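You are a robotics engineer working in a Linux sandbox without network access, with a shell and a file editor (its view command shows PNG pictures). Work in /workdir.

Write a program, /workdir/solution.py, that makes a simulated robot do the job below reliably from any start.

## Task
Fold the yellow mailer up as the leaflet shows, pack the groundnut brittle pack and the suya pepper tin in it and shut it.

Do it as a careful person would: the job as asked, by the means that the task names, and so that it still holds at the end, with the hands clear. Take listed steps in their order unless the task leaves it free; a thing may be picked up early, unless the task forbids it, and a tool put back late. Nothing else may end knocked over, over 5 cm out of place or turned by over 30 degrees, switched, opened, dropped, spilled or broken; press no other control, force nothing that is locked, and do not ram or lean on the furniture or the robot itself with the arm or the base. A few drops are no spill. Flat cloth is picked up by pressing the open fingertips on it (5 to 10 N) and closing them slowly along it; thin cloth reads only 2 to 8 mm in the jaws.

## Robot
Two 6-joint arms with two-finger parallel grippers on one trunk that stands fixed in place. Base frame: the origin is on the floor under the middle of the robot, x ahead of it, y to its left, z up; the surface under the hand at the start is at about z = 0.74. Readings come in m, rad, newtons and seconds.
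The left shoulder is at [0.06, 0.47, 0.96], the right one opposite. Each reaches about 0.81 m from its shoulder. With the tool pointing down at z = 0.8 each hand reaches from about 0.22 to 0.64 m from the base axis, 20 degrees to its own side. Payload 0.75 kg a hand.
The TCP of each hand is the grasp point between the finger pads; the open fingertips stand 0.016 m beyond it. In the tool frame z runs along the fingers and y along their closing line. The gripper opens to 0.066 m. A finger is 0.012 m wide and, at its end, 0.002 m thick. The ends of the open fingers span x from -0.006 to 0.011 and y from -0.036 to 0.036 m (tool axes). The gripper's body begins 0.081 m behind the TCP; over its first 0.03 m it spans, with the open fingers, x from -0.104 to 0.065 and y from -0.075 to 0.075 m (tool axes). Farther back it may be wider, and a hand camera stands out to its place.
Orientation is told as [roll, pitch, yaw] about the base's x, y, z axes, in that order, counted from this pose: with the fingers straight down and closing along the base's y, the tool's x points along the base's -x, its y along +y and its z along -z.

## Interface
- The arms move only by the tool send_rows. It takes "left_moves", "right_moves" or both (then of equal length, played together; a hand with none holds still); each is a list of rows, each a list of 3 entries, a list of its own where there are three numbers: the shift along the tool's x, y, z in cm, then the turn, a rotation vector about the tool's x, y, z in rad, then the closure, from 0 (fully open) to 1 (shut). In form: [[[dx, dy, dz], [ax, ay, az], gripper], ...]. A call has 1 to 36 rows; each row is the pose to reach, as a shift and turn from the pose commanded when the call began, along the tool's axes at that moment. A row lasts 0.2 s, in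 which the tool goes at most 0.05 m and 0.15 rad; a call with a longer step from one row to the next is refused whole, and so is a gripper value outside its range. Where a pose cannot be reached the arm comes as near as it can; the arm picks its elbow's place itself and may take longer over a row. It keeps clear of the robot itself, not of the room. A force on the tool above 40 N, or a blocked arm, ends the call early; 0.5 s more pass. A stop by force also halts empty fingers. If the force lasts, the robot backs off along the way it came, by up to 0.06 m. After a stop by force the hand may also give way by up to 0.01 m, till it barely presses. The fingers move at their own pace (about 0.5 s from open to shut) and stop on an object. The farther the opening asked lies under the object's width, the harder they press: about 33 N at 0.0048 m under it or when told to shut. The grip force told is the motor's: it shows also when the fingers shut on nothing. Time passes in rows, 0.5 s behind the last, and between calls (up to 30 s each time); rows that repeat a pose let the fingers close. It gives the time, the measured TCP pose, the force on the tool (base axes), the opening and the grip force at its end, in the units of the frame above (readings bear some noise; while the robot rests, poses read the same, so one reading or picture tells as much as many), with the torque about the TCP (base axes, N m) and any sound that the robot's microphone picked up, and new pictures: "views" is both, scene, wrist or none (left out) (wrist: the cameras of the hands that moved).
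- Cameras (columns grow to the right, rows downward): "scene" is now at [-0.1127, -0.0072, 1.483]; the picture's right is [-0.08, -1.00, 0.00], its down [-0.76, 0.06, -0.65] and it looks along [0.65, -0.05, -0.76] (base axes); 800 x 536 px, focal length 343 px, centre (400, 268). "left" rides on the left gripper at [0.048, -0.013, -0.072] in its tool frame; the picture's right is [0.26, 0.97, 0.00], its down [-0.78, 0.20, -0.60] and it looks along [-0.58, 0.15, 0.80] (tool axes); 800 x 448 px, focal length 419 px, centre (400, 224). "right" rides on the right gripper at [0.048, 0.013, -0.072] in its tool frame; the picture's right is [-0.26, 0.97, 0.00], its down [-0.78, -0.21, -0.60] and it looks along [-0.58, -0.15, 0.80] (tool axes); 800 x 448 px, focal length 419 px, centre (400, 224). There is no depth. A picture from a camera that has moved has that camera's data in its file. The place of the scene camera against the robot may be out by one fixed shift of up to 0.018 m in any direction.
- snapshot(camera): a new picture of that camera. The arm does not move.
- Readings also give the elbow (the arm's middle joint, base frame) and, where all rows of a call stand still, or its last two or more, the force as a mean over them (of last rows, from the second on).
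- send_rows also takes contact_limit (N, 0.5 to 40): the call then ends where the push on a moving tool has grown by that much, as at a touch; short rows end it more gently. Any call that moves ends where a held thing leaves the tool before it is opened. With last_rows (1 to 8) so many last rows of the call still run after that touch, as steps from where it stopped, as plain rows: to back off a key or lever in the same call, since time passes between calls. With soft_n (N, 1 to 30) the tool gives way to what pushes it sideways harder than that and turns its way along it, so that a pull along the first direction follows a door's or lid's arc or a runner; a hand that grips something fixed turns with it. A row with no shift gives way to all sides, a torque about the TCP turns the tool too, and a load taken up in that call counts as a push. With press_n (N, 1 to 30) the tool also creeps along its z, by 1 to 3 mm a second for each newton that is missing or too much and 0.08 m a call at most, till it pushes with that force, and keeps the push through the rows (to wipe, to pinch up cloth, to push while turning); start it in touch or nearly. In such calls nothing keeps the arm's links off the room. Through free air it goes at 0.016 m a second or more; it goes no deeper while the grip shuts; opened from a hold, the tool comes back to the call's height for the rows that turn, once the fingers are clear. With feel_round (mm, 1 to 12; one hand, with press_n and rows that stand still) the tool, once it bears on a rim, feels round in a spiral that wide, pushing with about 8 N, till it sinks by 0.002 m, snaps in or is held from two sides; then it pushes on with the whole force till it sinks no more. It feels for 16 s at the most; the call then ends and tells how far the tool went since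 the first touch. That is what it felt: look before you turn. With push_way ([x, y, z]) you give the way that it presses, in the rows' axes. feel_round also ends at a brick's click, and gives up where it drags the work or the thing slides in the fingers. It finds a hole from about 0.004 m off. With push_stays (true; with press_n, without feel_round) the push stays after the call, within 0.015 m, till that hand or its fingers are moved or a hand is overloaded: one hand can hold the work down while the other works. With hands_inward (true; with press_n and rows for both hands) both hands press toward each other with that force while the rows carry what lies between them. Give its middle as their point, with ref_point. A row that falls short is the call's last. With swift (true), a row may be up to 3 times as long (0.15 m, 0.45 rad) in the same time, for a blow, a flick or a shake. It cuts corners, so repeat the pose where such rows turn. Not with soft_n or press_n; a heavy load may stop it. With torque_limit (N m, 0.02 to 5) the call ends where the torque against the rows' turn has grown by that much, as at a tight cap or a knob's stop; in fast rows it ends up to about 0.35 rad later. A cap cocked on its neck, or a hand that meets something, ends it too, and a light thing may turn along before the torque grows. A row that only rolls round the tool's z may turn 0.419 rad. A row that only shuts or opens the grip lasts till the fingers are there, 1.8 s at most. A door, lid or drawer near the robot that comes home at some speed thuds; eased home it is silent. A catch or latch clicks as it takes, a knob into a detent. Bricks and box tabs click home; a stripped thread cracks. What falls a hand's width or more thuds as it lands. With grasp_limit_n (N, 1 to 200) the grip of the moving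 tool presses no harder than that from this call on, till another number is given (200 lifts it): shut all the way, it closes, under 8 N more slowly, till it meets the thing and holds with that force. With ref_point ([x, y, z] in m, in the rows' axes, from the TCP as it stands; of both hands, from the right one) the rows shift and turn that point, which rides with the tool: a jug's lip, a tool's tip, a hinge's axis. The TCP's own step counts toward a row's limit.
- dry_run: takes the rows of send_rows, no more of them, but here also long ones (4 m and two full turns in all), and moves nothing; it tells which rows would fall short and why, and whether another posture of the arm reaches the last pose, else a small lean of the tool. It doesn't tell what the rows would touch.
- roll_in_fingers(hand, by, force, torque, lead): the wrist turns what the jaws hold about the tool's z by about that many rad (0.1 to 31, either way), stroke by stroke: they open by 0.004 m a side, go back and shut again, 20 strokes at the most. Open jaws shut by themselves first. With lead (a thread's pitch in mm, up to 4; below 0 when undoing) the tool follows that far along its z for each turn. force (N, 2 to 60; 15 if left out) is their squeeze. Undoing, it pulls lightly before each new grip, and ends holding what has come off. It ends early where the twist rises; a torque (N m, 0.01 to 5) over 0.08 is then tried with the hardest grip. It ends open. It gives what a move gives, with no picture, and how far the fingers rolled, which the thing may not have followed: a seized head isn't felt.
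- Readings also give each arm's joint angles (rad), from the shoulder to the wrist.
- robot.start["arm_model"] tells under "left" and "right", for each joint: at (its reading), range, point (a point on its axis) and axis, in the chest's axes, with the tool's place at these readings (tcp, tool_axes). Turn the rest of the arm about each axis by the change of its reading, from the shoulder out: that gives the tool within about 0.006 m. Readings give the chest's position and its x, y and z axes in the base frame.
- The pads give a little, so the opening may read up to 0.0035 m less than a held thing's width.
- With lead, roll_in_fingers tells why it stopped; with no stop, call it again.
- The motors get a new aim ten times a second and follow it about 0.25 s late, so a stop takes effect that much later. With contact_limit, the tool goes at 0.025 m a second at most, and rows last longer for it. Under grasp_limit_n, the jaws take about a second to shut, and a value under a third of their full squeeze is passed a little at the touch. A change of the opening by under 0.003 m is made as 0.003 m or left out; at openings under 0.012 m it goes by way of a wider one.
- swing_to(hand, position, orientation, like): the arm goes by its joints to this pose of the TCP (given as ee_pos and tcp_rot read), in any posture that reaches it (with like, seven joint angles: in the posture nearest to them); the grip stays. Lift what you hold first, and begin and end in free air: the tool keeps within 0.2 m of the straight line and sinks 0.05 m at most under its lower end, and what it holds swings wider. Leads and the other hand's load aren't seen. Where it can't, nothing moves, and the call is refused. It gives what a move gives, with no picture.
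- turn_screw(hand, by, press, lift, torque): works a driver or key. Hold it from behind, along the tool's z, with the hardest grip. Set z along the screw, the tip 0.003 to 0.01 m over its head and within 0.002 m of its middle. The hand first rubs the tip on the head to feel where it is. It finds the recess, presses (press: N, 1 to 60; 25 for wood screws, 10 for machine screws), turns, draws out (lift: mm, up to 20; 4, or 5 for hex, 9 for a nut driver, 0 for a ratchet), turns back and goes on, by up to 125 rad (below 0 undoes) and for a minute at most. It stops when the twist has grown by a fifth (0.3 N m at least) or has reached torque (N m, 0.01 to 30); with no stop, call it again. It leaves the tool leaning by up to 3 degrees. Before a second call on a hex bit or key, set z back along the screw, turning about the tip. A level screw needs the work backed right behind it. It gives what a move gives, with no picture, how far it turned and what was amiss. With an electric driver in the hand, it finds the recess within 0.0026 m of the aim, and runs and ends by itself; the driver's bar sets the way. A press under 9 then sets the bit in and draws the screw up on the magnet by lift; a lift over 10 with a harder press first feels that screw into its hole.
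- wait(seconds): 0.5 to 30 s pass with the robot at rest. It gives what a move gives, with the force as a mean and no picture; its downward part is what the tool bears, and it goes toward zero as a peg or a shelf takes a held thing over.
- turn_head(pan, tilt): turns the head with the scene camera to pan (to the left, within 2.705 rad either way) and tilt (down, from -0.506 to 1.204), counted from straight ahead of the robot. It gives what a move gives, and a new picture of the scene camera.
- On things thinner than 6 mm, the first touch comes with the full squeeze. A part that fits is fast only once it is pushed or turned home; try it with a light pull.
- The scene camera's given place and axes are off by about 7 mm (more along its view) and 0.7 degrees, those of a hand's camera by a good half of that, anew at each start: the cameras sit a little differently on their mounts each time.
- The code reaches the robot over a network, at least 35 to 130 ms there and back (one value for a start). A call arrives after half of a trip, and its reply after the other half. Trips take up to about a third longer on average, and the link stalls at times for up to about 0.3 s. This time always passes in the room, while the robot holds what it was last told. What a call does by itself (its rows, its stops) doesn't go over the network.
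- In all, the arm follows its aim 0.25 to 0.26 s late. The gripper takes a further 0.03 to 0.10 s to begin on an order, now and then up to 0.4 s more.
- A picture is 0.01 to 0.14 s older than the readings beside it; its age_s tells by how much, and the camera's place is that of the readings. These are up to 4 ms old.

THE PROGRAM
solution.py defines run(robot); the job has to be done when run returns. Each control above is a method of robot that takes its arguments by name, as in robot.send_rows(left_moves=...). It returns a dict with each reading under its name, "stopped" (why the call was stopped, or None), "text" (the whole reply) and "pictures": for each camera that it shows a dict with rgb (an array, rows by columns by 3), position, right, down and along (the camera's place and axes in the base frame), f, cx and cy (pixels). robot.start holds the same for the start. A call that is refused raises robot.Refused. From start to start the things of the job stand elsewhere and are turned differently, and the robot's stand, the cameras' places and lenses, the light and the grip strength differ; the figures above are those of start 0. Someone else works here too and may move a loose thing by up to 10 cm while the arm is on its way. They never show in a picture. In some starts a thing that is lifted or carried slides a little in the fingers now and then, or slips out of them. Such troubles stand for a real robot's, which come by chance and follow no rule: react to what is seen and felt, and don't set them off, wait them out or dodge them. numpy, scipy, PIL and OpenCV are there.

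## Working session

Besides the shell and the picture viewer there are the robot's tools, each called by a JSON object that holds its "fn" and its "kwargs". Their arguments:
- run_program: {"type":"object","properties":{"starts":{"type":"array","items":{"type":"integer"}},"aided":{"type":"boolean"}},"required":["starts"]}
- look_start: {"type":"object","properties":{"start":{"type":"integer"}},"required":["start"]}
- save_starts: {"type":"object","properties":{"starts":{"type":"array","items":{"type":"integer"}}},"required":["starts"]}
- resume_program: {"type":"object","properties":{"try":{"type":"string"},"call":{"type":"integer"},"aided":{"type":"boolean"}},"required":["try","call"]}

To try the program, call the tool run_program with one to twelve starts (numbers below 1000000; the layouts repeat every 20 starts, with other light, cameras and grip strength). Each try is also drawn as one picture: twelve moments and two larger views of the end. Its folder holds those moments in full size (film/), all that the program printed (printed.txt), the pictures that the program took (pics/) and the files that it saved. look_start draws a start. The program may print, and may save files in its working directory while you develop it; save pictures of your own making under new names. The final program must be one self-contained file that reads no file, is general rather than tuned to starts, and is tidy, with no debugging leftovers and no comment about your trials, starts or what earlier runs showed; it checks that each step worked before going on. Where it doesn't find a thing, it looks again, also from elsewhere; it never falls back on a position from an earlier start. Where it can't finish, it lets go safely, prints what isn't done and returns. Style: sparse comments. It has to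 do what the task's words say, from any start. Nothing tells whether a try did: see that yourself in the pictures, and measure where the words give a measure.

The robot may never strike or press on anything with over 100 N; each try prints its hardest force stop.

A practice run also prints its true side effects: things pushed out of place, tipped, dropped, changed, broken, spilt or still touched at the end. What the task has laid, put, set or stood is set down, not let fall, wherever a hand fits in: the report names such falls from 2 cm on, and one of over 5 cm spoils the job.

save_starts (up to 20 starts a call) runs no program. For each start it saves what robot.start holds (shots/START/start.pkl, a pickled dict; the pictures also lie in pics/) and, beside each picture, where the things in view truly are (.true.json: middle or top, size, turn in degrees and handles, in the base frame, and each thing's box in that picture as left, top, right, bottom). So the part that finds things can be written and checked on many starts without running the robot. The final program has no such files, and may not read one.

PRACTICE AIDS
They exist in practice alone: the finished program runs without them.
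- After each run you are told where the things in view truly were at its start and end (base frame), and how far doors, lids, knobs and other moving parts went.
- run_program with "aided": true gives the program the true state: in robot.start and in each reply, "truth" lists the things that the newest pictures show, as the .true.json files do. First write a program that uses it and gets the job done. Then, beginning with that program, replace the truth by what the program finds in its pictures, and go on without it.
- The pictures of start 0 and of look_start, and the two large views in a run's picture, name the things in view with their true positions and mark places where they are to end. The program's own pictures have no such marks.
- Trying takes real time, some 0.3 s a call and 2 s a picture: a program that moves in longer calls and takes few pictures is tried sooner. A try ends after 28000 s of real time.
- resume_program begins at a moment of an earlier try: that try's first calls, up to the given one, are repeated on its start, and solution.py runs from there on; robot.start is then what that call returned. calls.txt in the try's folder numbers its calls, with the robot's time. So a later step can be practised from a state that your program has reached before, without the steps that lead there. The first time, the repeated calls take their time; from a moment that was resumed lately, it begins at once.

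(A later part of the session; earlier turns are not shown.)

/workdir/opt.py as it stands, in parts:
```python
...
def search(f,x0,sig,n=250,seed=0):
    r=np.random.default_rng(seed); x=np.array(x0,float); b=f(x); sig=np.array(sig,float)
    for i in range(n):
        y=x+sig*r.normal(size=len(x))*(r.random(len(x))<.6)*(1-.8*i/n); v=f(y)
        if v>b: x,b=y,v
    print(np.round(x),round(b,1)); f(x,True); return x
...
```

View /workdir/m1.png

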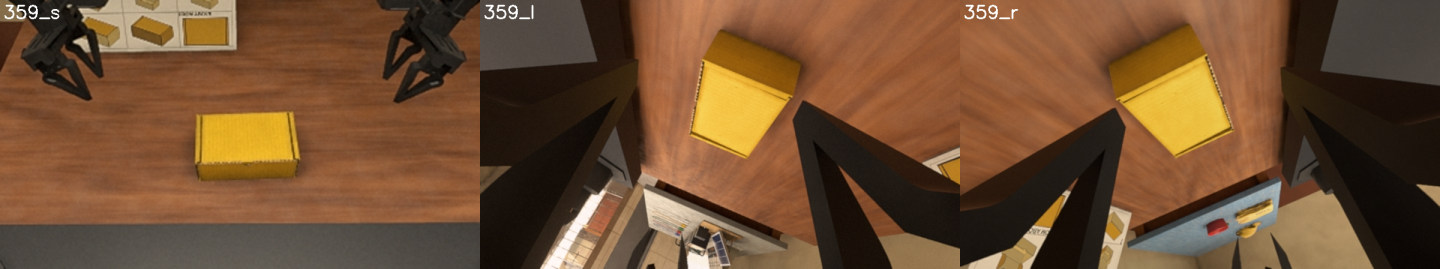

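{"fn": "run_program", "kwargs": {"starts": [101,102,103,105,107,108], "aided": true}}

```text
start 101: the program ran to its end; ended at 836 s after 263 calls; force stops 0; side effects: none; picture: runs/064_start101/film.png
truly, at the start (base frame, m): yellow mailer middle [0.319, 0.087, 0.741], turned -100.0 degrees; groundnut brittle pack middle [0.526, -0.193, 0.749], turned -97.0 degrees; yellow mailer inside top [0.323, 0.086, 0.743], turned -100.0 degrees; suya pepper tin middle [0.56, 0.285, 0.749], turned 7.0 degrees; yellow mailer right back ear middle [0.387, -0.048, 0.741], turned to 0.0 degrees (shut 90.0, open 0.0); yellow mailer right outer wall middle [0.297, -0.042, 0.741], turned to -0.0 degrees (shut 90.0, open 0.0); yellow mailer right wall top middle [0.291, -0.078, 0.741], turned to 0.0 degrees (shut 90.0, open 0.0); yellow mailer right inner wall middle [0.285, -0.113, 0.741], turned to 0.0 degrees (shut 90.0, open 0.0); yellow mailer left inner wall middle [0.353, 0.286, 0.741], turned to 0.0 degrees (shut 90.0, open 0.0); yellow mailer right lid wing middle [0.48, -0.053, 0.741], turned to 0.0 degrees (shut 90.0, open 0.0); yellow mailer left back ear middle [0.428, 0.191, 0.741], turned to 0.0 degrees (shut 90.0, open 0.0); yellow mailer right front ear middle [0.21, -0.018, 0.741], turned to -0.0 degrees (shut 90.0, open 0.0); yellow mailer left wall top middle [0.347, 0.251, 0.741], turned to 0.0 degrees (shut 90.0, open 0.0); yellow mailer back wall middle [0.409, 0.071, 0.741], turned to -0.0 degrees (shut 90.0, open 0.0); yellow mailer left outer wall middle [0.341, 0.216, 0.741], turned to -0.0 degrees (shut 90.0, open 0.0); yellow mailer left lid wing middle [0.517, 0.166, 0.741], turned to 0.0 degrees (shut 90.0, open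 0.0)
truly, at the end (base frame, m): yellow mailer middle [0.404, 0.001, 0.741], turned -88.0 degrees; groundnut brittle pack middle [0.408, -0.041, 0.752], turned 1.0 degrees; yellow mailer left wall top middle [0.4, 0.096, 0.807], turned to 80.5 degrees (shut 90.0, open 0.0); yellow mailer left lid wing middle [0.395, 0.088, 0.802], turned to 88.6 degrees (shut 90.0, open 0.0); yellow mailer right wall top middle [0.407, -0.094, 0.807], turned to 80.6 degrees (shut 90.0, open 0.0); yellow mailer right lid wing middle [0.402, -0.087, 0.802], turned to 88.6 degrees (shut 90.0, open 0.0); yellow mailer left outer wall middle [0.4, 0.1, 0.774], turned to 89.7 degrees (shut 90.0, open 0.0); yellow mailer left inner wall middle [0.4, 0.093, 0.776], turned to 98.8 degrees (shut 90.0, open 0.0); yellow mailer right outer wall middle [0.408, -0.097, 0.774], turned to 89.7 degrees (shut 90.0, open 0.0); yellow mailer tuck flap middle [0.328, -0.002, 0.829], turned to 48.0 degrees (shut 90.0, open 0.0); yellow mailer lid middle [0.407, 0.001, 0.825], turned to 70.0 degrees (shut 90.0, open 0.0); yellow mailer front wall middle [0.345, -0.001, 0.774], turned to 91.1 degrees (shut 90.0, open 0.0); yellow mailer back wall middle [0.462, 0.003, 0.774], turned to 91.2 degrees (shut 90.0, open 0.0); leaflet middle [0.739, 0.37, 0.873], turned -96.0 degrees
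truly, parts that move: yellow mailer right back ear turns from 90 (shut) to 0 (open) degrees: 0 at the start, 0 to 172 on the way, 89.5 at the end; yellow mailer right outer wall turns from 90 (shut) to 0 (open) degrees: -0 at the start, -0 to 90.4 on the way, 89.7 at the end; yellow mailer right wall top turns from 90 (shut) to 0 (open) degrees: 0 at the start, 0 to 100 on the way, 80.6 at the end; yellow mailer right inner wall turns from 90 (shut) to 0 (open) degrees: 0 at the start, 0 to 108.7 on the way, 98.7 at the end; yellow mailer left inner wall turns from 90 (shut) to 0 (open) degrees: 0 at the start, -0.1 to 110 on the way, 98.8 at the end; yellow mailer right lid wing turns from 90 (shut) to 0 (open) degrees: 0 at the start, -0.9 to 90.2 on the way, 88.6 at the end; yellow mailer left back ear turns from 90 (shut) to 0 (open) degrees: 0 at the start, 0 to 172 on the way, 89.5 at the end; yellow mailer right front ear turns from 90 (shut) to 0 (open) degrees: -0 at the start, -20.4 to 169.8 on the way, 89.5 at the end
Could not shut the lid: it did not work in 4 tries. Not done: shut the lid.

start 102: the program ran to its end; ended at 707 s after 244 calls; force stops 1, the hardest at 40 N; side effects: none; picture: runs/064_start102/film.png
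truly, at the start (base frame, m): yellow mailer middle [0.314, -0.02, 0.741], turned -76.0 degrees; groundnut brittle pack middle [0.414, -0.39, 0.749], turned -125.0 degrees; yellow mailer inside top [0.318, -0.019, 0.743], turned -76.0 degrees; suya pepper tin middle [0.368, 0.26, 0.749], turned 120.0 degrees; yellow mailer left back ear middle [0.372, 0.12, 0.741], turned to 0.0 degrees (shut 90.0, open 0.0); yellow mailer left outer wall middle [0.282, 0.107, 0.741], turned to -0.0 degrees (shut 90.0, open 0.0); yellow mailer left wall top middle [0.273, 0.142, 0.741], turned to 0.0 degrees (shut 90.0, open 0.0); yellow mailer left inner wall middle [0.265, 0.176, 0.741], turned to 0.0 degrees (shut 90.0, open 0.0); yellow mailer right inner wall middle [0.364, -0.216, 0.741], turned to 0.0 degrees (shut 90.0, open 0.0); yellow mailer right wall top middle [0.355, -0.181, 0.741], turned to 0.0 degrees (shut 90.0, open 0.0); yellow mailer back wall middle [0.403, 0.003, 0.741], turned to -0.0 degrees (shut 90.0, open 0.0); yellow mailer right outer wall middle [0.347, -0.147, 0.741], turned to -0.0 degrees (shut 90.0, open 0.0); yellow mailer left lid wing middle [0.463, 0.133, 0.741], turned to 0.0 degrees (shut 90.0, open 0.0); yellow mailer left front ear middle [0.197, 0.076, 0.741], turned to -0.0 degrees (shut 90.0, open 0.0); yellow mailer right front ear middle [0.257, -0.159, 0.741], turned to -0.0 degrees (shut 90.0, open 0.0); yellow mailer right back ear middle [0.432, -0.115, 0.741], turned to 0.0 degrees (shut 90.0, open 0.0)
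truly, at the end (base frame, m): yellow mailer left wall top middle [0.371, 0.085, 0.807], turned to 80.4 degrees (shut 90.0, open 0.0); yellow mailer right wall top middle [0.365, -0.106, 0.807], turned to 80.2 degrees (shut 90.0, open 0.0); yellow mailer left outer wall middle [0.371, 0.088, 0.774], turned to 89.7 degrees (shut 90.0, open 0.0); yellow mailer left lid wing middle [0.371, 0.077, 0.78], turned to 89.1 degrees (shut 90.0, open 0.0); yellow mailer right outer wall middle [0.365, -0.109, 0.774], turned to 89.7 degrees (shut 90.0, open 0.0); yellow mailer left inner wall middle [0.371, 0.081, 0.776], turned to 98.9 degrees (shut 90.0, open 0.0); yellow mailer right lid wing middle [0.367, -0.098, 0.78], turned to 89.1 degrees (shut 90.0, open 0.0); yellow mailer right inner wall middle [0.366, -0.102, 0.776], turned to 99.1 degrees (shut 90.0, open 0.0); yellow mailer lid middle [0.368, -0.01, 0.804], turned to 91.3 degrees (shut 90.0, open 0.0); yellow mailer front wall middle [0.309, -0.009, 0.774], turned to 89.3 degrees (shut 90.0, open 0.0); yellow mailer tuck flap middle [0.312, -0.009, 0.773], turned to 88.3 degrees (shut 90.0, open 0.0); yellow mailer back wall middle [0.426, -0.012, 0.774], turned to 91.0 degrees (shut 90.0, open 0.0); leaflet middle [0.663, 0.337, 0.873], turned -75.0 degrees
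truly, parts that move: yellow mailer left back ear turns from 90 (shut) to 0 (open) degrees: 0 at the start, 0 to 166.1 on the way, 89.5 at the end; yellow mailer left outer wall turns from 90 (shut) to 0 (open) degrees: -0 at the start, -0 to 90.4 on the way, 89.7 at the end; yellow mailer left wall top turns from 90 (shut) to 0 (open) degrees: 0 at the start, 0 to 98.4 on the way, 80.4 at the end; yellow mailer left inner wall turns from 90 (shut) to 0 (open) degrees: 0 at the start, 0 to 108.8 on the way, 98.9 at the end; yellow mailer right inner wall turns from 90 (shut) to 0 (open) degrees: 0 at the start, 0 to 108.3 on the way, 99.1 at the end; yellow mailer right wall top turns from 90 (shut) to 0 (open) degrees: 0 at the start, 0 to 98.4 on the way, 80.2 at the end; yellow mailer back wall turns from 90 (shut) to 0 (open) degrees: -0 at the start, -0.2 to 92.3 on the way, 91 at the end; yellow mailer right outer wall turns from 90 (shut) to 0 (open) degrees: -0 at the start, -0 to 90.4 on the way, 89.7 at the end
The mailer is folded, packed and shut.

start 103: the program ran to its end; ended at 543 s after 213 calls; force stops 0; side effects: none; picture: runs/064_start103/film.png
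truly, at the start (base frame, m): yellow mailer middle [0.324, -0.098, 0.741], turned -61.0 degrees; groundnut brittle pack middle [0.546, -0.266, 0.749], turned 15.0 degrees; yellow mailer inside top [0.327, -0.096, 0.743], turned -61.0 degrees; suya pepper tin middle [0.509, 0.209, 0.749], turned -52.0 degrees; yellow mailer left back ear middle [0.344, 0.052, 0.741], turned to 0.0 degrees (shut 90.0, open 0.0); yellow mailer left outer wall middle [0.26, 0.017, 0.741], turned to -0.0 degrees (shut 90.0, open 0.0); yellow mailer left lid wing middle [0.429, 0.088, 0.741], turned to 0.0 degrees (shut 90.0, open 0.0); yellow mailer left wall top middle [0.243, 0.049, 0.741], turned to 0.0 degrees (shut 90.0, open 0.0); yellow mailer back wall middle [0.404, -0.053, 0.741], turned to -0.0 degrees (shut 90.0, open 0.0); yellow mailer left inner wall middle [0.226, 0.079, 0.741], turned to 0.0 degrees (shut 90.0, open 0.0); yellow mailer lid middle [0.482, -0.01, 0.741], turned to -0.0 degrees (shut 90.0, open 0.0); yellow mailer right inner wall middle [0.421, -0.275, 0.741], turned to 0.0 degrees (shut 90.0, open 0.0); yellow mailer right wall top middle [0.404, -0.244, 0.741], turned to 0.0 degrees (shut 90.0, open 0.0); yellow mailer right outer wall middle [0.387, -0.212, 0.741], turned to -0.0 degrees (shut 90.0, open 0.0); yellow mailer front wall middle [0.244, -0.142, 0.741], turned to 0.0 degrees (shut 90.0, open 0.0); yellow mailer right front ear middle [0.303, -0.247, 0.741], turned to -0.0 degrees (shut 90.0, open 0.0)
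truly, at the end (base frame, m): yellow mailer middle [0.294, 0.063, 0.742], turned -109.0 degrees; groundnut brittle pack middle [0.402, -0.446, 0.749], turned 15.0 degrees; yellow mailer inside top [0.298, 0.062, 0.743], turned -109.0 degrees; suya pepper tin middle [0.386, 0.461, 0.749], turned -47.0 degrees; yellow mailer left wall top middle [0.342, 0.204, 0.787], turned to 32.8 degrees (shut 90.0, open 0.0); yellow mailer left inner wall middle [0.334, 0.179, 0.808], turned to 73.8 degrees (shut 90.0, open 0.0); yellow mailer left outer wall middle [0.334, 0.18, 0.763], turned to 40.8 degrees (shut 90.0, open 0.0); yellow mailer left front ear middle [0.288, 0.167, 0.777], turned to 87.5 degrees (shut 90.0, open 0.0); yellow mailer left back ear middle [0.385, 0.139, 0.782], turned to 76.9 degrees (shut 90.0, open 0.0); yellow mailer right lid wing middle [0.403, -0.091, 0.82], turned to 0.2 degrees (shut 90.0, open 0.0); yellow mailer left lid wing middle [0.475, 0.119, 0.82], turned to -1.4 degrees (shut 90.0, open 0.0); yellow mailer right inner wall middle [0.229, -0.128, 0.743], turned to 0.8 degrees (shut 90.0, open 0.0); yellow mailer front wall middle [0.233, 0.084, 0.773], turned to 79.4 degrees (shut 90.0, open 0.0); yellow mailer right wall top middle [0.24, -0.095, 0.742], turned to 0.9 degrees (shut 90.0, open 0.0); yellow mailer right back ear middle [0.321, -0.048, 0.782], turned to 85.3 degrees (shut 90.0, open 0.0); yellow mailer right outer wall middle [0.252, -0.061, 0.742], turned to 0.3 degrees (shut 90.0, open 0.0)
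truly, parts that move: yellow mailer left back ear turns from 90 (shut) to 0 (open) degrees: 0 at the start, 0 to 165.1 on the way, 76.9 at the end; yellow mailer left outer wall turns from 90 (shut) to 0 (open) degrees: -0 at the start, -0 to 90.4 on the way, 40.8 at the end; yellow mailer left lid wing turns from 90 (shut) to 0 (open) degrees: 0 at the start, -2.4 to 0 on the way, -1.4 at the end; yellow mailer left wall top turns from 90 (shut) to 0 (open) degrees: 0 at the start, -0.1 to 60.7 on the way, 32.8 at the end; yellow mailer back wall turns from 90 (shut) to 0 (open) degrees: -0 at the start, -0 to 92.3 on the way, 46.5 at the end; yellow mailer left inner wall turns from 90 (shut) to 0 (open) degrees: 0 at the start, 0 to 134.7 on the way, 73.8 at the end; yellow mailer lid turns from 90 (shut) to 0 (open) degrees: -0 at the start, -34.4 to -0 on the way, -13.5 at the end; yellow mailer right inner wall turns from 90 (shut) to 0 (open) degrees: 0 at the start, 0 to 0.9 on the way, 0.8 at the end
Could not raise the back wall and roll one side in: it did not work in 3 tries. Not done: raise the back wall and roll one side in; roll the other side in; pack the goods; fold the lid's wings and flap; shut the lid.

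start 105: the program ran to its end; ended at 872 s after 286 calls; force stops 1, the hardest at 40 N; side effects: none; picture: runs/064_start105/film.png
truly, at the start (base frame, m): yellow mailer middle [0.396, -0.092, 0.741], turned -130.0 degrees; groundnut brittle pack middle [0.464, -0.383, 0.749], turned 91.0 degrees; yellow mailer inside top [0.399, -0.095, 0.743], turned -130.0 degrees; suya pepper tin middle [0.417, 0.206, 0.749], turned 48.0 degrees; yellow mailer right lid wing middle [0.464, -0.294, 0.741], turned to 0.0 degrees (shut 90.0, open 0.0); yellow mailer right back ear middle [0.387, -0.243, 0.741], turned to 0.0 degrees (shut 90.0, open 0.0); yellow mailer lid middle [0.535, -0.209, 0.741], turned to -0.0 degrees (shut 90.0, open 0.0); yellow mailer back wall middle [0.466, -0.151, 0.741], turned to -0.0 degrees (shut 90.0, open 0.0); yellow mailer left front ear middle [0.405, 0.059, 0.741], turned to -0.0 degrees (shut 90.0, open 0.0); yellow mailer tuck flap middle [0.601, -0.264, 0.741], turned to -0.0 degrees (shut 90.0, open 0.0); yellow mailer front wall middle [0.326, -0.034, 0.741], turned to 0.0 degrees (shut 90.0, open 0.0); yellow mailer right outer wall middle [0.312, -0.193, 0.741], turned to -0.0 degrees (shut 90.0, open 0.0); yellow mailer right wall top middle [0.289, -0.22, 0.741], turned to 0.0 degrees (shut 90.0, open 0.0); yellow mailer left outer wall middle [0.48, 0.008, 0.741], turned to -0.0 degrees (shut 90.0, open 0.0); yellow mailer right inner wall middle [0.266, -0.247, 0.741], turned to 0.0 degrees (shut 90.0, open 0.0); yellow mailer left wall top middle [0.503, 0.036, 0.741], turned to 0.0 degrees (shut 90.0, open 0.0)
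truly, at the end (base frame, m): yellow mailer middle [0.369, -0.205, 0.742], turned -86.0 degrees; groundnut brittle pack middle [0.37, -0.243, 0.753], turned -178.0 degrees; yellow mailer inside top [0.373, -0.204, 0.743], turned -86.0 degrees; suya pepper tin middle [0.368, -0.168, 0.753], turned -2.0 degrees; yellow mailer tuck flap middle [0.36, -0.205, 0.909], turned to 78.5 degrees (shut 90.0, open 0.0); yellow mailer lid middle [0.409, -0.202, 0.86], turned to 20.8 degrees (shut 90.0, open 0.0); yellow mailer left lid wing middle [0.386, -0.1, 0.855], turned to 47.3 degrees (shut 90.0, open 0.0); yellow mailer right lid wing middle [0.4, -0.308, 0.855], turned to 41.9 degrees (shut 90.0, open 0.0); yellow mailer back wall middle [0.428, -0.201, 0.774], turned to 89.5 degrees (shut 90.0, open 0.0); yellow mailer left wall top middle [0.363, -0.11, 0.806], turned to 95.0 degrees (shut 90.0, open 0.0); yellow mailer right wall top middle [0.375, -0.3, 0.806], turned to 94.9 degrees (shut 90.0, open 0.0); yellow mailer left outer wall middle [0.363, -0.106, 0.774], turned to 89.6 degrees (shut 90.0, open 0.0); yellow mailer right inner wall middle [0.375, -0.296, 0.774], turned to 84.4 degrees (shut 90.0, open 0.0); yellow mailer right outer wall middle [0.375, -0.303, 0.774], turned to 89.6 degrees (shut 90.0, open 0.0); yellow mailer front wall middle [0.31, -0.208, 0.774], turned to 89.6 degrees (shut 90.0, open 0.0); leaflet middle [0.815, 0.216, 0.873], turned -94.0 degrees
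truly, parts that move: yellow mailer right lid wing turns from 90 (shut) to 0 (open) degrees: 0 at the start, -3.3 to 91.8 on the way, 41.9 at the end; yellow mailer right back ear turns from 90 (shut) to 0 (open) degrees: 0 at the start, 0 to 165.1 on the way, 89.5 at the end; yellow mailer lid turns from 90 (shut) to 0 (open) degrees: -0 at the start, -34.8 to 49.8 on the way, 20.8 at the end; yellow mailer back wall turns from 90 (shut) to 0 (open) degrees: -0 at the start, -0 to 92.3 on the way, 89.5 at the end; yellow mailer left front ear turns from 90 (shut) to 0 (open) degrees: -0 at the start, -27.8 to 170.5 on the way, 89.5 at the end; yellow mailer tuck flap turns from 90 (shut) to 0 (open) degrees: -0 at the start, -3.8 to 134 on the way, 78.5 at the end; yellow mailer front wall turns from 90 (shut) to 0 (open) degrees: 0 at the start, 0 to 147.9 on the way, 89.6 at the end; yellow mailer right outer wall turns from 90 (shut) to 0 (open) degrees: -0 at the start, -0 to 90.4 on the way, 89.6 at the end
The mailer is folded, packed and shut.

start 107: the program ran to its end; ended at 834 s after 279 calls; force stops 1, the hardest at 40 N; side effects: none; picture: runs/064_start107/film.png
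truly, at the start (base frame, m): yellow mailer middle [0.326, 0.051, 0.741], turned -53.0 degrees; groundnut brittle pack middle [0.649, -0.106, 0.749], turned 170.0 degrees; yellow mailer inside top [0.329, 0.054, 0.743], turned -53.0 degrees; suya pepper tin middle [0.467, 0.34, 0.749], turned -117.0 degrees; yellow mailer left back ear middle [0.324, 0.202, 0.741], turned to 0.0 degrees (shut 90.0, open 0.0); yellow mailer left lid wing middle [0.404, 0.25, 0.741], turned to 0.0 degrees (shut 90.0, open 0.0); yellow mailer back wall middle [0.399, 0.107, 0.741], turned to -0.0 degrees (shut 90.0, open 0.0); yellow mailer left outer wall middle [0.247, 0.155, 0.741], turned to -0.0 degrees (shut 90.0, open 0.0); yellow mailer lid middle [0.471, 0.161, 0.741], turned to -0.0 degrees (shut 90.0, open 0.0); yellow mailer left wall top middle [0.225, 0.184, 0.741], turned to 0.0 degrees (shut 90.0, open 0.0); yellow mailer left inner wall middle [0.204, 0.212, 0.741], turned to 0.0 degrees (shut 90.0, open 0.0); yellow mailer tuck flap middle [0.539, 0.213, 0.741], turned to -0.0 degrees (shut 90.0, open 0.0); yellow mailer right lid wing middle [0.538, 0.073, 0.741], turned to 0.0 degrees (shut 90.0, open 0.0); yellow mailer right back ear middle [0.471, 0.009, 0.741], turned to 0.0 degrees (shut 90.0, open 0.0); yellow mailer front wall middle [0.254, -0.004, 0.741], turned to 0.0 degrees (shut 90.0, open 0.0); yellow mailer right outer wall middle [0.406, -0.053, 0.741], turned to -0.0 degrees (shut 90.0, open 0.0)
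truly, at the end (base frame, m): yellow mailer left wall top middle [0.413, 0.196, 0.807], turned to 81.3 degrees (shut 90.0, open 0.0); yellow mailer left lid wing middle [0.411, 0.188, 0.78], turned to 89.1 degrees (shut 90.0, open 0.0); yellow mailer left inner wall middle [0.411, 0.192, 0.776], turned to 98.0 degrees (shut 90.0, open 0.0); yellow mailer left outer wall middle [0.414, 0.199, 0.774], turned to 89.6 degrees (shut 90.0, open 0.0); yellow mailer lid middle [0.379, 0.107, 0.804], turned to 91.4 degrees (shut 90.0, open 0.0); yellow mailer front wall middle [0.323, 0.128, 0.774], turned to 89.4 degrees (shut 90.0, open 0.0); yellow mailer tuck flap middle [0.326, 0.127, 0.773], turned to 88.1 degrees (shut 90.0, open 0.0); yellow mailer back wall middle [0.433, 0.086, 0.774], turned to 90.9 degrees (shut 90.0, open 0.0); yellow mailer right wall top middle [0.345, 0.018, 0.807], turned to 80.9 degrees (shut 90.0, open 0.0); yellow mailer right lid wing middle [0.348, 0.025, 0.78], turned to 88.8 degrees (shut 90.0, open 0.0); yellow mailer right inner wall middle [0.346, 0.021, 0.776], turned to 98.7 degrees (shut 90.0, open 0.0); yellow mailer right outer wall middle [0.344, 0.015, 0.774], turned to 89.7 degrees (shut 90.0, open 0.0); leaflet middle [0.752, 0.293, 0.873], turned -86.0 degrees
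truly, parts that move: yellow mailer left back ear turns from 90 (shut) to 0 (open) degrees: 0 at the start, 0 to 164.9 on the way, 89.5 at the end; yellow mailer left lid wing turns from 90 (shut) to 0 (open) degrees: 0 at the start, -3.1 to 91.8 on the way, 89.1 at the end; yellow mailer back wall turns from 90 (shut) to 0 (open) degrees: -0 at the start, -0 to 92.3 on the way, 90.9 at the end; yellow mailer left outer wall turns from 90 (shut) to 0 (open) degrees: -0 at the start, -0 to 90 on the way, 89.6 at the end; yellow mailer lid turns from 90 (shut) to 0 (open) degrees: -0 at the start, -34.7 to 91.5 on the way, 91.4 at the end; yellow mailer left wall top turns from 90 (shut) to 0 (open) degrees: 0 at the start, -0.1 to 98.4 on the way, 81.3 at the end; yellow mailer left inner wall turns from 90 (shut) to 0 (open) degrees: 0 at the start, 0 to 109.3 on the way, 98 at the end; yellow mailer tuck flap turns from 90 (shut) to 0 (open) degrees: -0 at the start, -4 to 114.7 on the way, 88.1 at the end
The mailer is folded, packed and shut.

start 108: the program ran to its end; ended at 719 s after 244 calls; force stops 0; side effects: none; picture: runs/064_start108/film.png
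truly, at the start (base frame, m): yellow mailer middle [0.382, 0.054, 0.741], turned -51.0 degrees; groundnut brittle pack middle [0.612, -0.193, 0.749], turned -64.0 degrees; yellow mailer inside top [0.385, 0.056, 0.743], turned -51.0 degrees; suya pepper tin middle [0.409, 0.412, 0.749], turned -42.0 degrees; yellow mailer left lid wing middle [0.453, 0.255, 0.741], turned to 0.0 degrees (shut 90.0, open 0.0); yellow mailer left back ear middle [0.375, 0.205, 0.741], turned to 0.0 degrees (shut 90.0, open 0.0); yellow mailer tuck flap middle [0.59, 0.223, 0.741], turned to -0.0 degrees (shut 90.0, open 0.0); yellow mailer lid middle [0.523, 0.168, 0.741], turned to -0.0 degrees (shut 90.0, open 0.0); leaflet middle [0.689, 0.47, 0.873], turned -81.0 degrees; yellow mailer back wall middle [0.453, 0.112, 0.741], turned to -0.0 degrees (shut 90.0, open 0.0); yellow mailer left wall top middle [0.277, 0.183, 0.741], turned to 0.0 degrees (shut 90.0, open 0.0); yellow mailer left inner wall middle [0.254, 0.21, 0.741], turned to 0.0 degrees (shut 90.0, open 0.0); yellow mailer left outer wall middle [0.299, 0.155, 0.741], turned to -0.0 degrees (shut 90.0, open 0.0); yellow mailer right lid wing middle [0.593, 0.082, 0.741], turned to 0.0 degrees (shut 90.0, open 0.0); yellow mailer left front ear middle [0.236, 0.091, 0.741], turned to -0.0 degrees (shut 90.0, open 0.0); yellow mailer right back ear middle [0.529, 0.017, 0.741], turned to 0.0 degrees (shut 90.0, open 0.0)
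truly, at the end (base frame, m): yellow mailer right wall top middle [0.363, -0.098, 0.807], turned to 80.5 degrees (shut 90.0, open 0.0); yellow mailer left wall top middle [0.361, 0.092, 0.807], turned to 81.3 degrees (shut 90.0, open 0.0); yellow mailer right outer wall middle [0.363, -0.102, 0.774], turned to 89.6 degrees (shut 90.0, open 0.0); yellow mailer right lid wing middle [0.364, -0.09, 0.78], turned to 89.1 degrees (shut 90.0, open 0.0); yellow mailer left outer wall middle [0.361, 0.095, 0.774], turned to 89.6 degrees (shut 90.0, open 0.0); yellow mailer right inner wall middle [0.363, -0.094, 0.776], turned to 98.8 degrees (shut 90.0, open 0.0); yellow mailer left lid wing middle [0.362, 0.084, 0.78], turned to 89.1 degrees (shut 90.0, open 0.0); yellow mailer left inner wall middle [0.361, 0.088, 0.776], turned to 98.0 degrees (shut 90.0, open 0.0); yellow mailer lid middle [0.363, -0.003, 0.804], turned to 91.5 degrees (shut 90.0, open 0.0); yellow mailer front wall middle [0.303, -0.004, 0.774], turned to 89.4 degrees (shut 90.0, open 0.0); yellow mailer tuck flap middle [0.306, -0.004, 0.773], turned to 88.1 degrees (shut 90.0, open 0.0); yellow mailer back wall middle [0.421, -0.002, 0.774], turned to 90.8 degrees (shut 90.0, open 0.0); leaflet middle [0.689, 0.47, 0.873], turned -81.0 degrees
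truly, parts that move: yellow mailer left lid wing turns from 90 (shut) to 0 (open) degrees: 0 at the start, -0.3 to 91.4 on the way, 89.1 at the end; yellow mailer left back ear turns from 90 (shut) to 0 (open) degrees: 0 at the start, 0 to 164 on the way, 89.5 at the end; yellow mailer tuck flap turns from 90 (shut) to 0 (open) degrees: -0 at the start, -3.8 to 111.5 on the way, 88.1 at the end; yellow mailer lid turns from 90 (shut) to 0 (open) degrees: -0 at the start, -34.8 to 91.5 on the way, 91.5 at the end; yellow mailer back wall turns from 90 (shut) to 0 (open) degrees: -0 at the start, -0 to 92.3 on the way, 90.8 at the end; yellow mailer left wall top turns from 90 (shut) to 0 (open) degrees: 0 at the start, -0.1 to 98.4 on the way, 81.3 at the end; yellow mailer left inner wall turns from 90 (shut) to 0 (open) degrees: 0 at the start, 0 to 109.3 on the way, 98 at the end; yellow mailer left outer wall turns from 90 (shut) to 0 (open) degrees: -0 at the start, -0 to 90.4 on the way, 89.6 at the end
The mailer is folded, packed and shut.
```

```bash
cd /workdir; cat > sm.py <<'EOF'
# sm.py prefix : one line per stage (calls, sequence of steps, stops), for each run with this prefix
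import sys,glob,re
KEY={'slide:':'slide','take_up:6':'take','pry_front_ear':'pry','raise_front_wall:18':'spat','crease_front_wall:11':'over','clamp_front_wall:4':'clamp','raise_back_wall:13':'grab','raise_side:1':'rs','roll_side:5':'roll','shift_tray':'shift','fold_wings':'wings','fold_tuck':'tuck','tuck_in':'in'}
for R in sorted(glob.glob('/workdir/runs/%s*'%sys.argv[1])):
    o=R.split('/')[-1]+' '; seq=[]; last=None
    for l in open(R+'/log.txt'):
        m=re.match(r'\d+ (\w+):(\d+)',l)
        if m:
            f=m.group(1)
            if f!=last and f in('slide','take_up','pry_front_ear','crease_front_wall','clamp_front_wall','raise_back_wall','raise_side','roll_side','shift_tray','fold_wings','fold_tuck','tuck_in','raise_front_wall','seat_tabs'):
                seq.append({'take_up':'T','slide':'S','pry_front_ear':'pry','crease_front_wall':'over','clamp_front_wall':'ears','raise_back_wall':'back','raise_side':'rs','raise_front_wall':'spat','roll_side':'roll','seat_tabs':'seat','shift_tray':'shift','fold_wings':'wings','fold_tuck':'tuck','tuck_in':'in'}[f])
            if f!='nod': last=f
        if l.startswith('STOPPED'): seq.append('[!%s]'%l[8:38].strip())
        if l.startswith('FAILED'): seq.append('FAILED')
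        m=re.match(r'== checkpoint (\d+) call (\d+)',l)
        if m: seq.append('|%s@%s'%m.groups())
        m=re.search(r'look\d r(-?\d+) q([\d.]+) \(.*?\) d\((\S+) (\S+) (\S+)\)(.*)',l)
        if m:
            if max(abs(float(m.group(3))),abs(float(m.group(4))))>5 or float(m.group(2))<.72: seq.append('<q%s d%s,%s>'%m.group(2,3,4))
    print(o+' '.join(seq))
EOF
python3 sm.py 064; ./lg 064_start101 170 | sed -n '/checkpoint 8/,$p' | grep -v withdraw | head -42
```

```text
064_start101 |1@12 T T |2@36 S |3@42 pry spat over |4@68 ears ears |5@100 back rs rs roll seat |6@159 rs roll seat |7@182 T T |8@204 wings tuck |9@220 in in in in FAILED
064_start102 |1@12 T T |2@36 S |3@42 pry spat over |4@68 ears [!stopped in row 8 (left hand):] ears ears |5@111 back rs rs roll seat |6@174 rs roll seat |7@197 T T |8@219 wings tuck |9@235 in |10@244
064_start103 |1@12 T [!the suya pepper tin has been m] T T |2@45 S |3@51 pry spat over |4@77 ears ears |5@109 S back rs rs roll seat <q0.81 d6.2,48.9> <q0.85 d7.2,49.0> [!out of reach] <q0.65 d4.0,17.6> [!the mailer has been moved] FAILED
064_start105 |1@12 T T |2@36 S S |3@47 pry pry pry spat over [!stopped in row 26 (right hand)] S over |4@98 ears ears |5@130 back rs rs roll seat |6@189 shift rs roll seat |7@219 T T |8@241 wings tuck |9@257 in <q0.81 d9.0,70.9> in <q0.56 d-94.7,62.1> in <q0.48 d-3.8,48.2> <q0.40 d-179.3,29.8> <q0.67 d-140.3,7.8> |10@286
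064_start107 |1@12 T T |2@36 S |3@42 pry pry spat over [!stopped in row 25 (right hand)] S <q0.75 d-1.4,7.2> over |4@89 ears ears |5@121 back rs rs roll seat |6@180 shift rs rs roll seat |7@215 T T |8@237 wings tuck |9@253 in in <q0.88 d71.4,0.5> in [!out of reach] <q0.89 d70.2,0.9> |10@279
064_start108 |1@12 T T |2@36 S S |3@47 pry spat over |4@73 ears ears |5@105 S back rs rs roll seat |6@169 rs rs roll seat |7@197 T T |8@219 wings tuck |9@235 in |10@244
== checkpoint 8 call 204 t 563.3 clicks 4
205 fold_wings:17 |L p(-128 95 180) e(2 1 2) F(-5 -8 -1) w37 |R p(129 93 179) e(-0 -1 0) F(7 -10 -2) w37   
  look1 r0 q0.91 (364 -0 -93) d(-0.0 1.7 0.0) 
206 fold_wings:19 |L p(-120 84 141) e(1 2 2) F(8 13 -1) w37 |R p(119 82 139) e(-2 0 -0) F(-1 1 3) w37   
207 fold_wings:20 |L p(-120 84 142) e(1 2 3) F(7 12 1) w2 |R p(119 81 137) e(-2 -1 -2) F(4 -5 2) w2   # M(358 -1 741)y-93 t0 lid=-16 lw=0 rw=-1 
208 fold_wings:23 |L p(-84 25 145) e(2 -1 3) F(-6 -5 4) w2 |R p(86 25 141) e(-0 -1 -1) F(7 -4 1) w2   # M(359 -1 741)y-93 t0 B=91 lid=-1 lw=92 rw=90 
209 fold_wings:24 |L p(-85 -21 82) e(1 1 1) F(3 -1 4) w2 |R p(84 -20 81) e(-1 2 0) F(-2 0 6) w2   # M(363 -2 741)y-94 t0 B=90 lid=55 lw=91 
211 fold_wings:26 |L p(-89 -22 78) e(-1 -0 -3) F(6 2 -5) w17 |R p(87 -22 78) e(-0 0 -2) F(-6 1 -6) w17   # M(364 -2 741)y-94 t0 B=91 lid=33 lw=87 rw=87 
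212 fold_wings:28 |L p(-122 -35 138) e(1 -1 -2) F(6 1 -5) w17 |R p(121 -37 141) e(-2 -3 -0) F(-6 2 -3) w17   # M(361 -7 741)y-93 t0 lid=32 rw=86 
213 rest:3   
  look3 r0 q0.89 (368 -7 -93) d(0.7 1.9 -0.5) lid=29/32 lw=87/87 rw=87/86
== checkpoint tuck call 213 t 599.7 clicks 4
214 fold_tuck:11 |R p(100 -14 200) e(1 -0 -0) F(2 -4 2) w38 |L p(16 69 73) e(1 -4 -6) F(-8 -11 3) w0  REACH left 0 [ 0.6  1.2  0.7  1.   1.4 -0.1]  
215 fold_tuck:12 |R p(65 -14 199) e(1 -0 -0) F(4 -4 2) w38 |L p(16 59 78) e(1 0 -1) F(9 15 -5) w0   
216 fold_tuck:13 |R p(64 -13 198) e(0 1 -2) F(4 -4 4) w2   # M(362 -7 741)y-93 t0 lid=27 tuck=1 lw=85 rw=84 
217 fold_tuck:17 |R p(63 -32 142) e(-1 -5 -3) F(3 -5 3) w2 |L p(16 59 82) e(1 -0 3) F(5 11 -2) w0   # M(368 -6 742)y-92 t0 lid=34 tuck=88 lw=87 rw=87 
218 fold_tuck:17 |R p(65 -33 173) e(1 -1 -4) F(-2 3 -1) w2 |L p(16 59 84) e(1 -0 4) F(3 5 -3) w0   # M(367 -8 741)y-93 t0 lid=31 tuck=42 lw=86 rw=86 
219 fold_tuck:20 |R p(173 -31 175) e(-1 1 -2) F(-2 3 -7) w26 |L p(-176 96 151) e(-1 3 1) F(3 11 -3) w0  REACH left 0 [ 0.6  1.2  0.7  1.   1.4 -0.1]  # M(366 -12 741)y-93
220 rest:3   
  look3 r0 q0.94 (372 -11 -93) d(-0.2 1.3 -0.4) lid=29/31 tuck=42/42
== checkpoint 9 call 220 t 625.1 clicks 4
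221 tuck_in:15 |R p(-23 -36 191) e(-1 1 -0) F(-1 1 2) w66 |L p(-20 80 51) e(2 -0 -1) F(2 3 2) w0  REACH left 0 [ 0.6  1.2  0.7  1.   1.4 -0.2]  
222 tuck_in:16 |L p(-23 67 52) e(-1 1 -0) F(7 13 -5) w0   
223 tuck_in:19 |R p(-26 -51 97) e(-4 -6 3) F(7 -10 5) w66 |L p(-23 70 56) e(-1 4 4) F(-1 1 -1) w0   # M(371 -9 741)y-94 t0 lid=58 tuck=98 lw=88 rw=88 
224 tuck_in:23 |R p(-26 -51 81) e(-4 -2 13) F(-1 -1 14) w66 |L p(-22 69 57) e(-0 3 5) F(4 8 -3) w0   # M(372 -11 741)y-93 t0 F=91 lid=59 tuck=105 
225 tuck_in:25 |L p(-215 104 121) e(-3 4 -1) F(2 12 -5) w0  REACH left 0 [ 0.5  1.2  0.7  1.   1.4 -0.2]  
226 tuck_in:29 |R p(-22 1 72) e(-0 4 5) F(9 -4 20) w65   # M(367 -13 741)y-93 t0 lid=87 tuck=47 lw=89 rw=89 
228 tuck_in:34 |R p(-21 -0 134) e(1 3 -3) F(0 1 -5) w66   # M(367 -12 741)y-93 t0 lid=70 tuck=48 
229 rest:3   
  look3 r0 q0.91 (375 -12 -94) d(0.2 2.8 -0.7) lid=68/70 tuck=47/48
230 tuck_in:15 |R p(-21 -87 100) e(1 -0 -3) F(0 -0 2) w66 |L p(-21 78 50) e(1 -2 -2) F(-1 -4 2) w0  REACH left 0 [ 0.5  1.2  0.6  1.   1.5 -0.1]  
231 tuck_in:16 |L p(-22 65 51) e(-0 -1 -1) F(8 14 -5) w0  REACH left 0 [ 0.6  1.2  0.8  1.   1.4 -0.2]  
232 tuck_in:19 |R p(-26 -54 91) e(-4 -9 -3) F(9 -13 1) w66 |L p(-26 71 56) e(-4 5 4) F(-1 2 -2) w0   # M(376 -8 742)y-94 t0 lid=73 tuck=73 
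233 tuck_in:23 |R p(-22 -59 62) e(0 -9 -5) F(-5 0 -1) w66 |L p(-24 72 59) e(-2 6 7) F(-2 -1 -1) w0   # M(378 -12 741)y-91 t0 lid=84 tuck=69 
234 tuck_in:25 |L p(-211 100 125) e(1 0 3) F(3 12 -4) w0  REACH left 0 [ 0.5  1.2  0.6  1.   1.5 -0.1]  # M(380 -12 741)y-91 t0 tuck=67 
235 tuck_in:29 |R p(-21 3 72) e(1 6 6) F(7 -4 21) w65   # M(381 -10 741)y-91 t0 lid=87 tuck=45 
237 tuck_in:34 |R p(-19 -1 136) e(3 2 -1) F(0 -0 -4) w66   # M(382 -9 741)y-91 t0 lid=70 tuck=48 
238 rest:3   
  look3 r0 q0.90 (389 -9 -92) d(0.2 2.2 -0.7) lid=68/70 tuck=48/48
239 tuck_in:15 |R p(-21 -89 101) e(1 -3 -1) F(-1 -0 3) w66 |L p(-21 79 51) e(1 -1 -1) F(-0 1 1) w0  REACH left 0 [ 0.4  1.2  0.6  1.   1.5 -0.1]  
240 tuck_in:16 |L p(-23 66 51) e(-1 -0 -1) F(8 15 -5) w0  REACH left 0 [ 0.6  1.2  0.7  1.   1.4 -0.2]  
241 tuck_in:19 |R p(-24 -52 92) e(-2 -7 -2) F(9 -11 2) w66 |L p(-26 72 53) e(-4 6 1) F(0 6 -3) w0   # M(392 -5 742)y-91 t0 lid=72 tuck=73 
```

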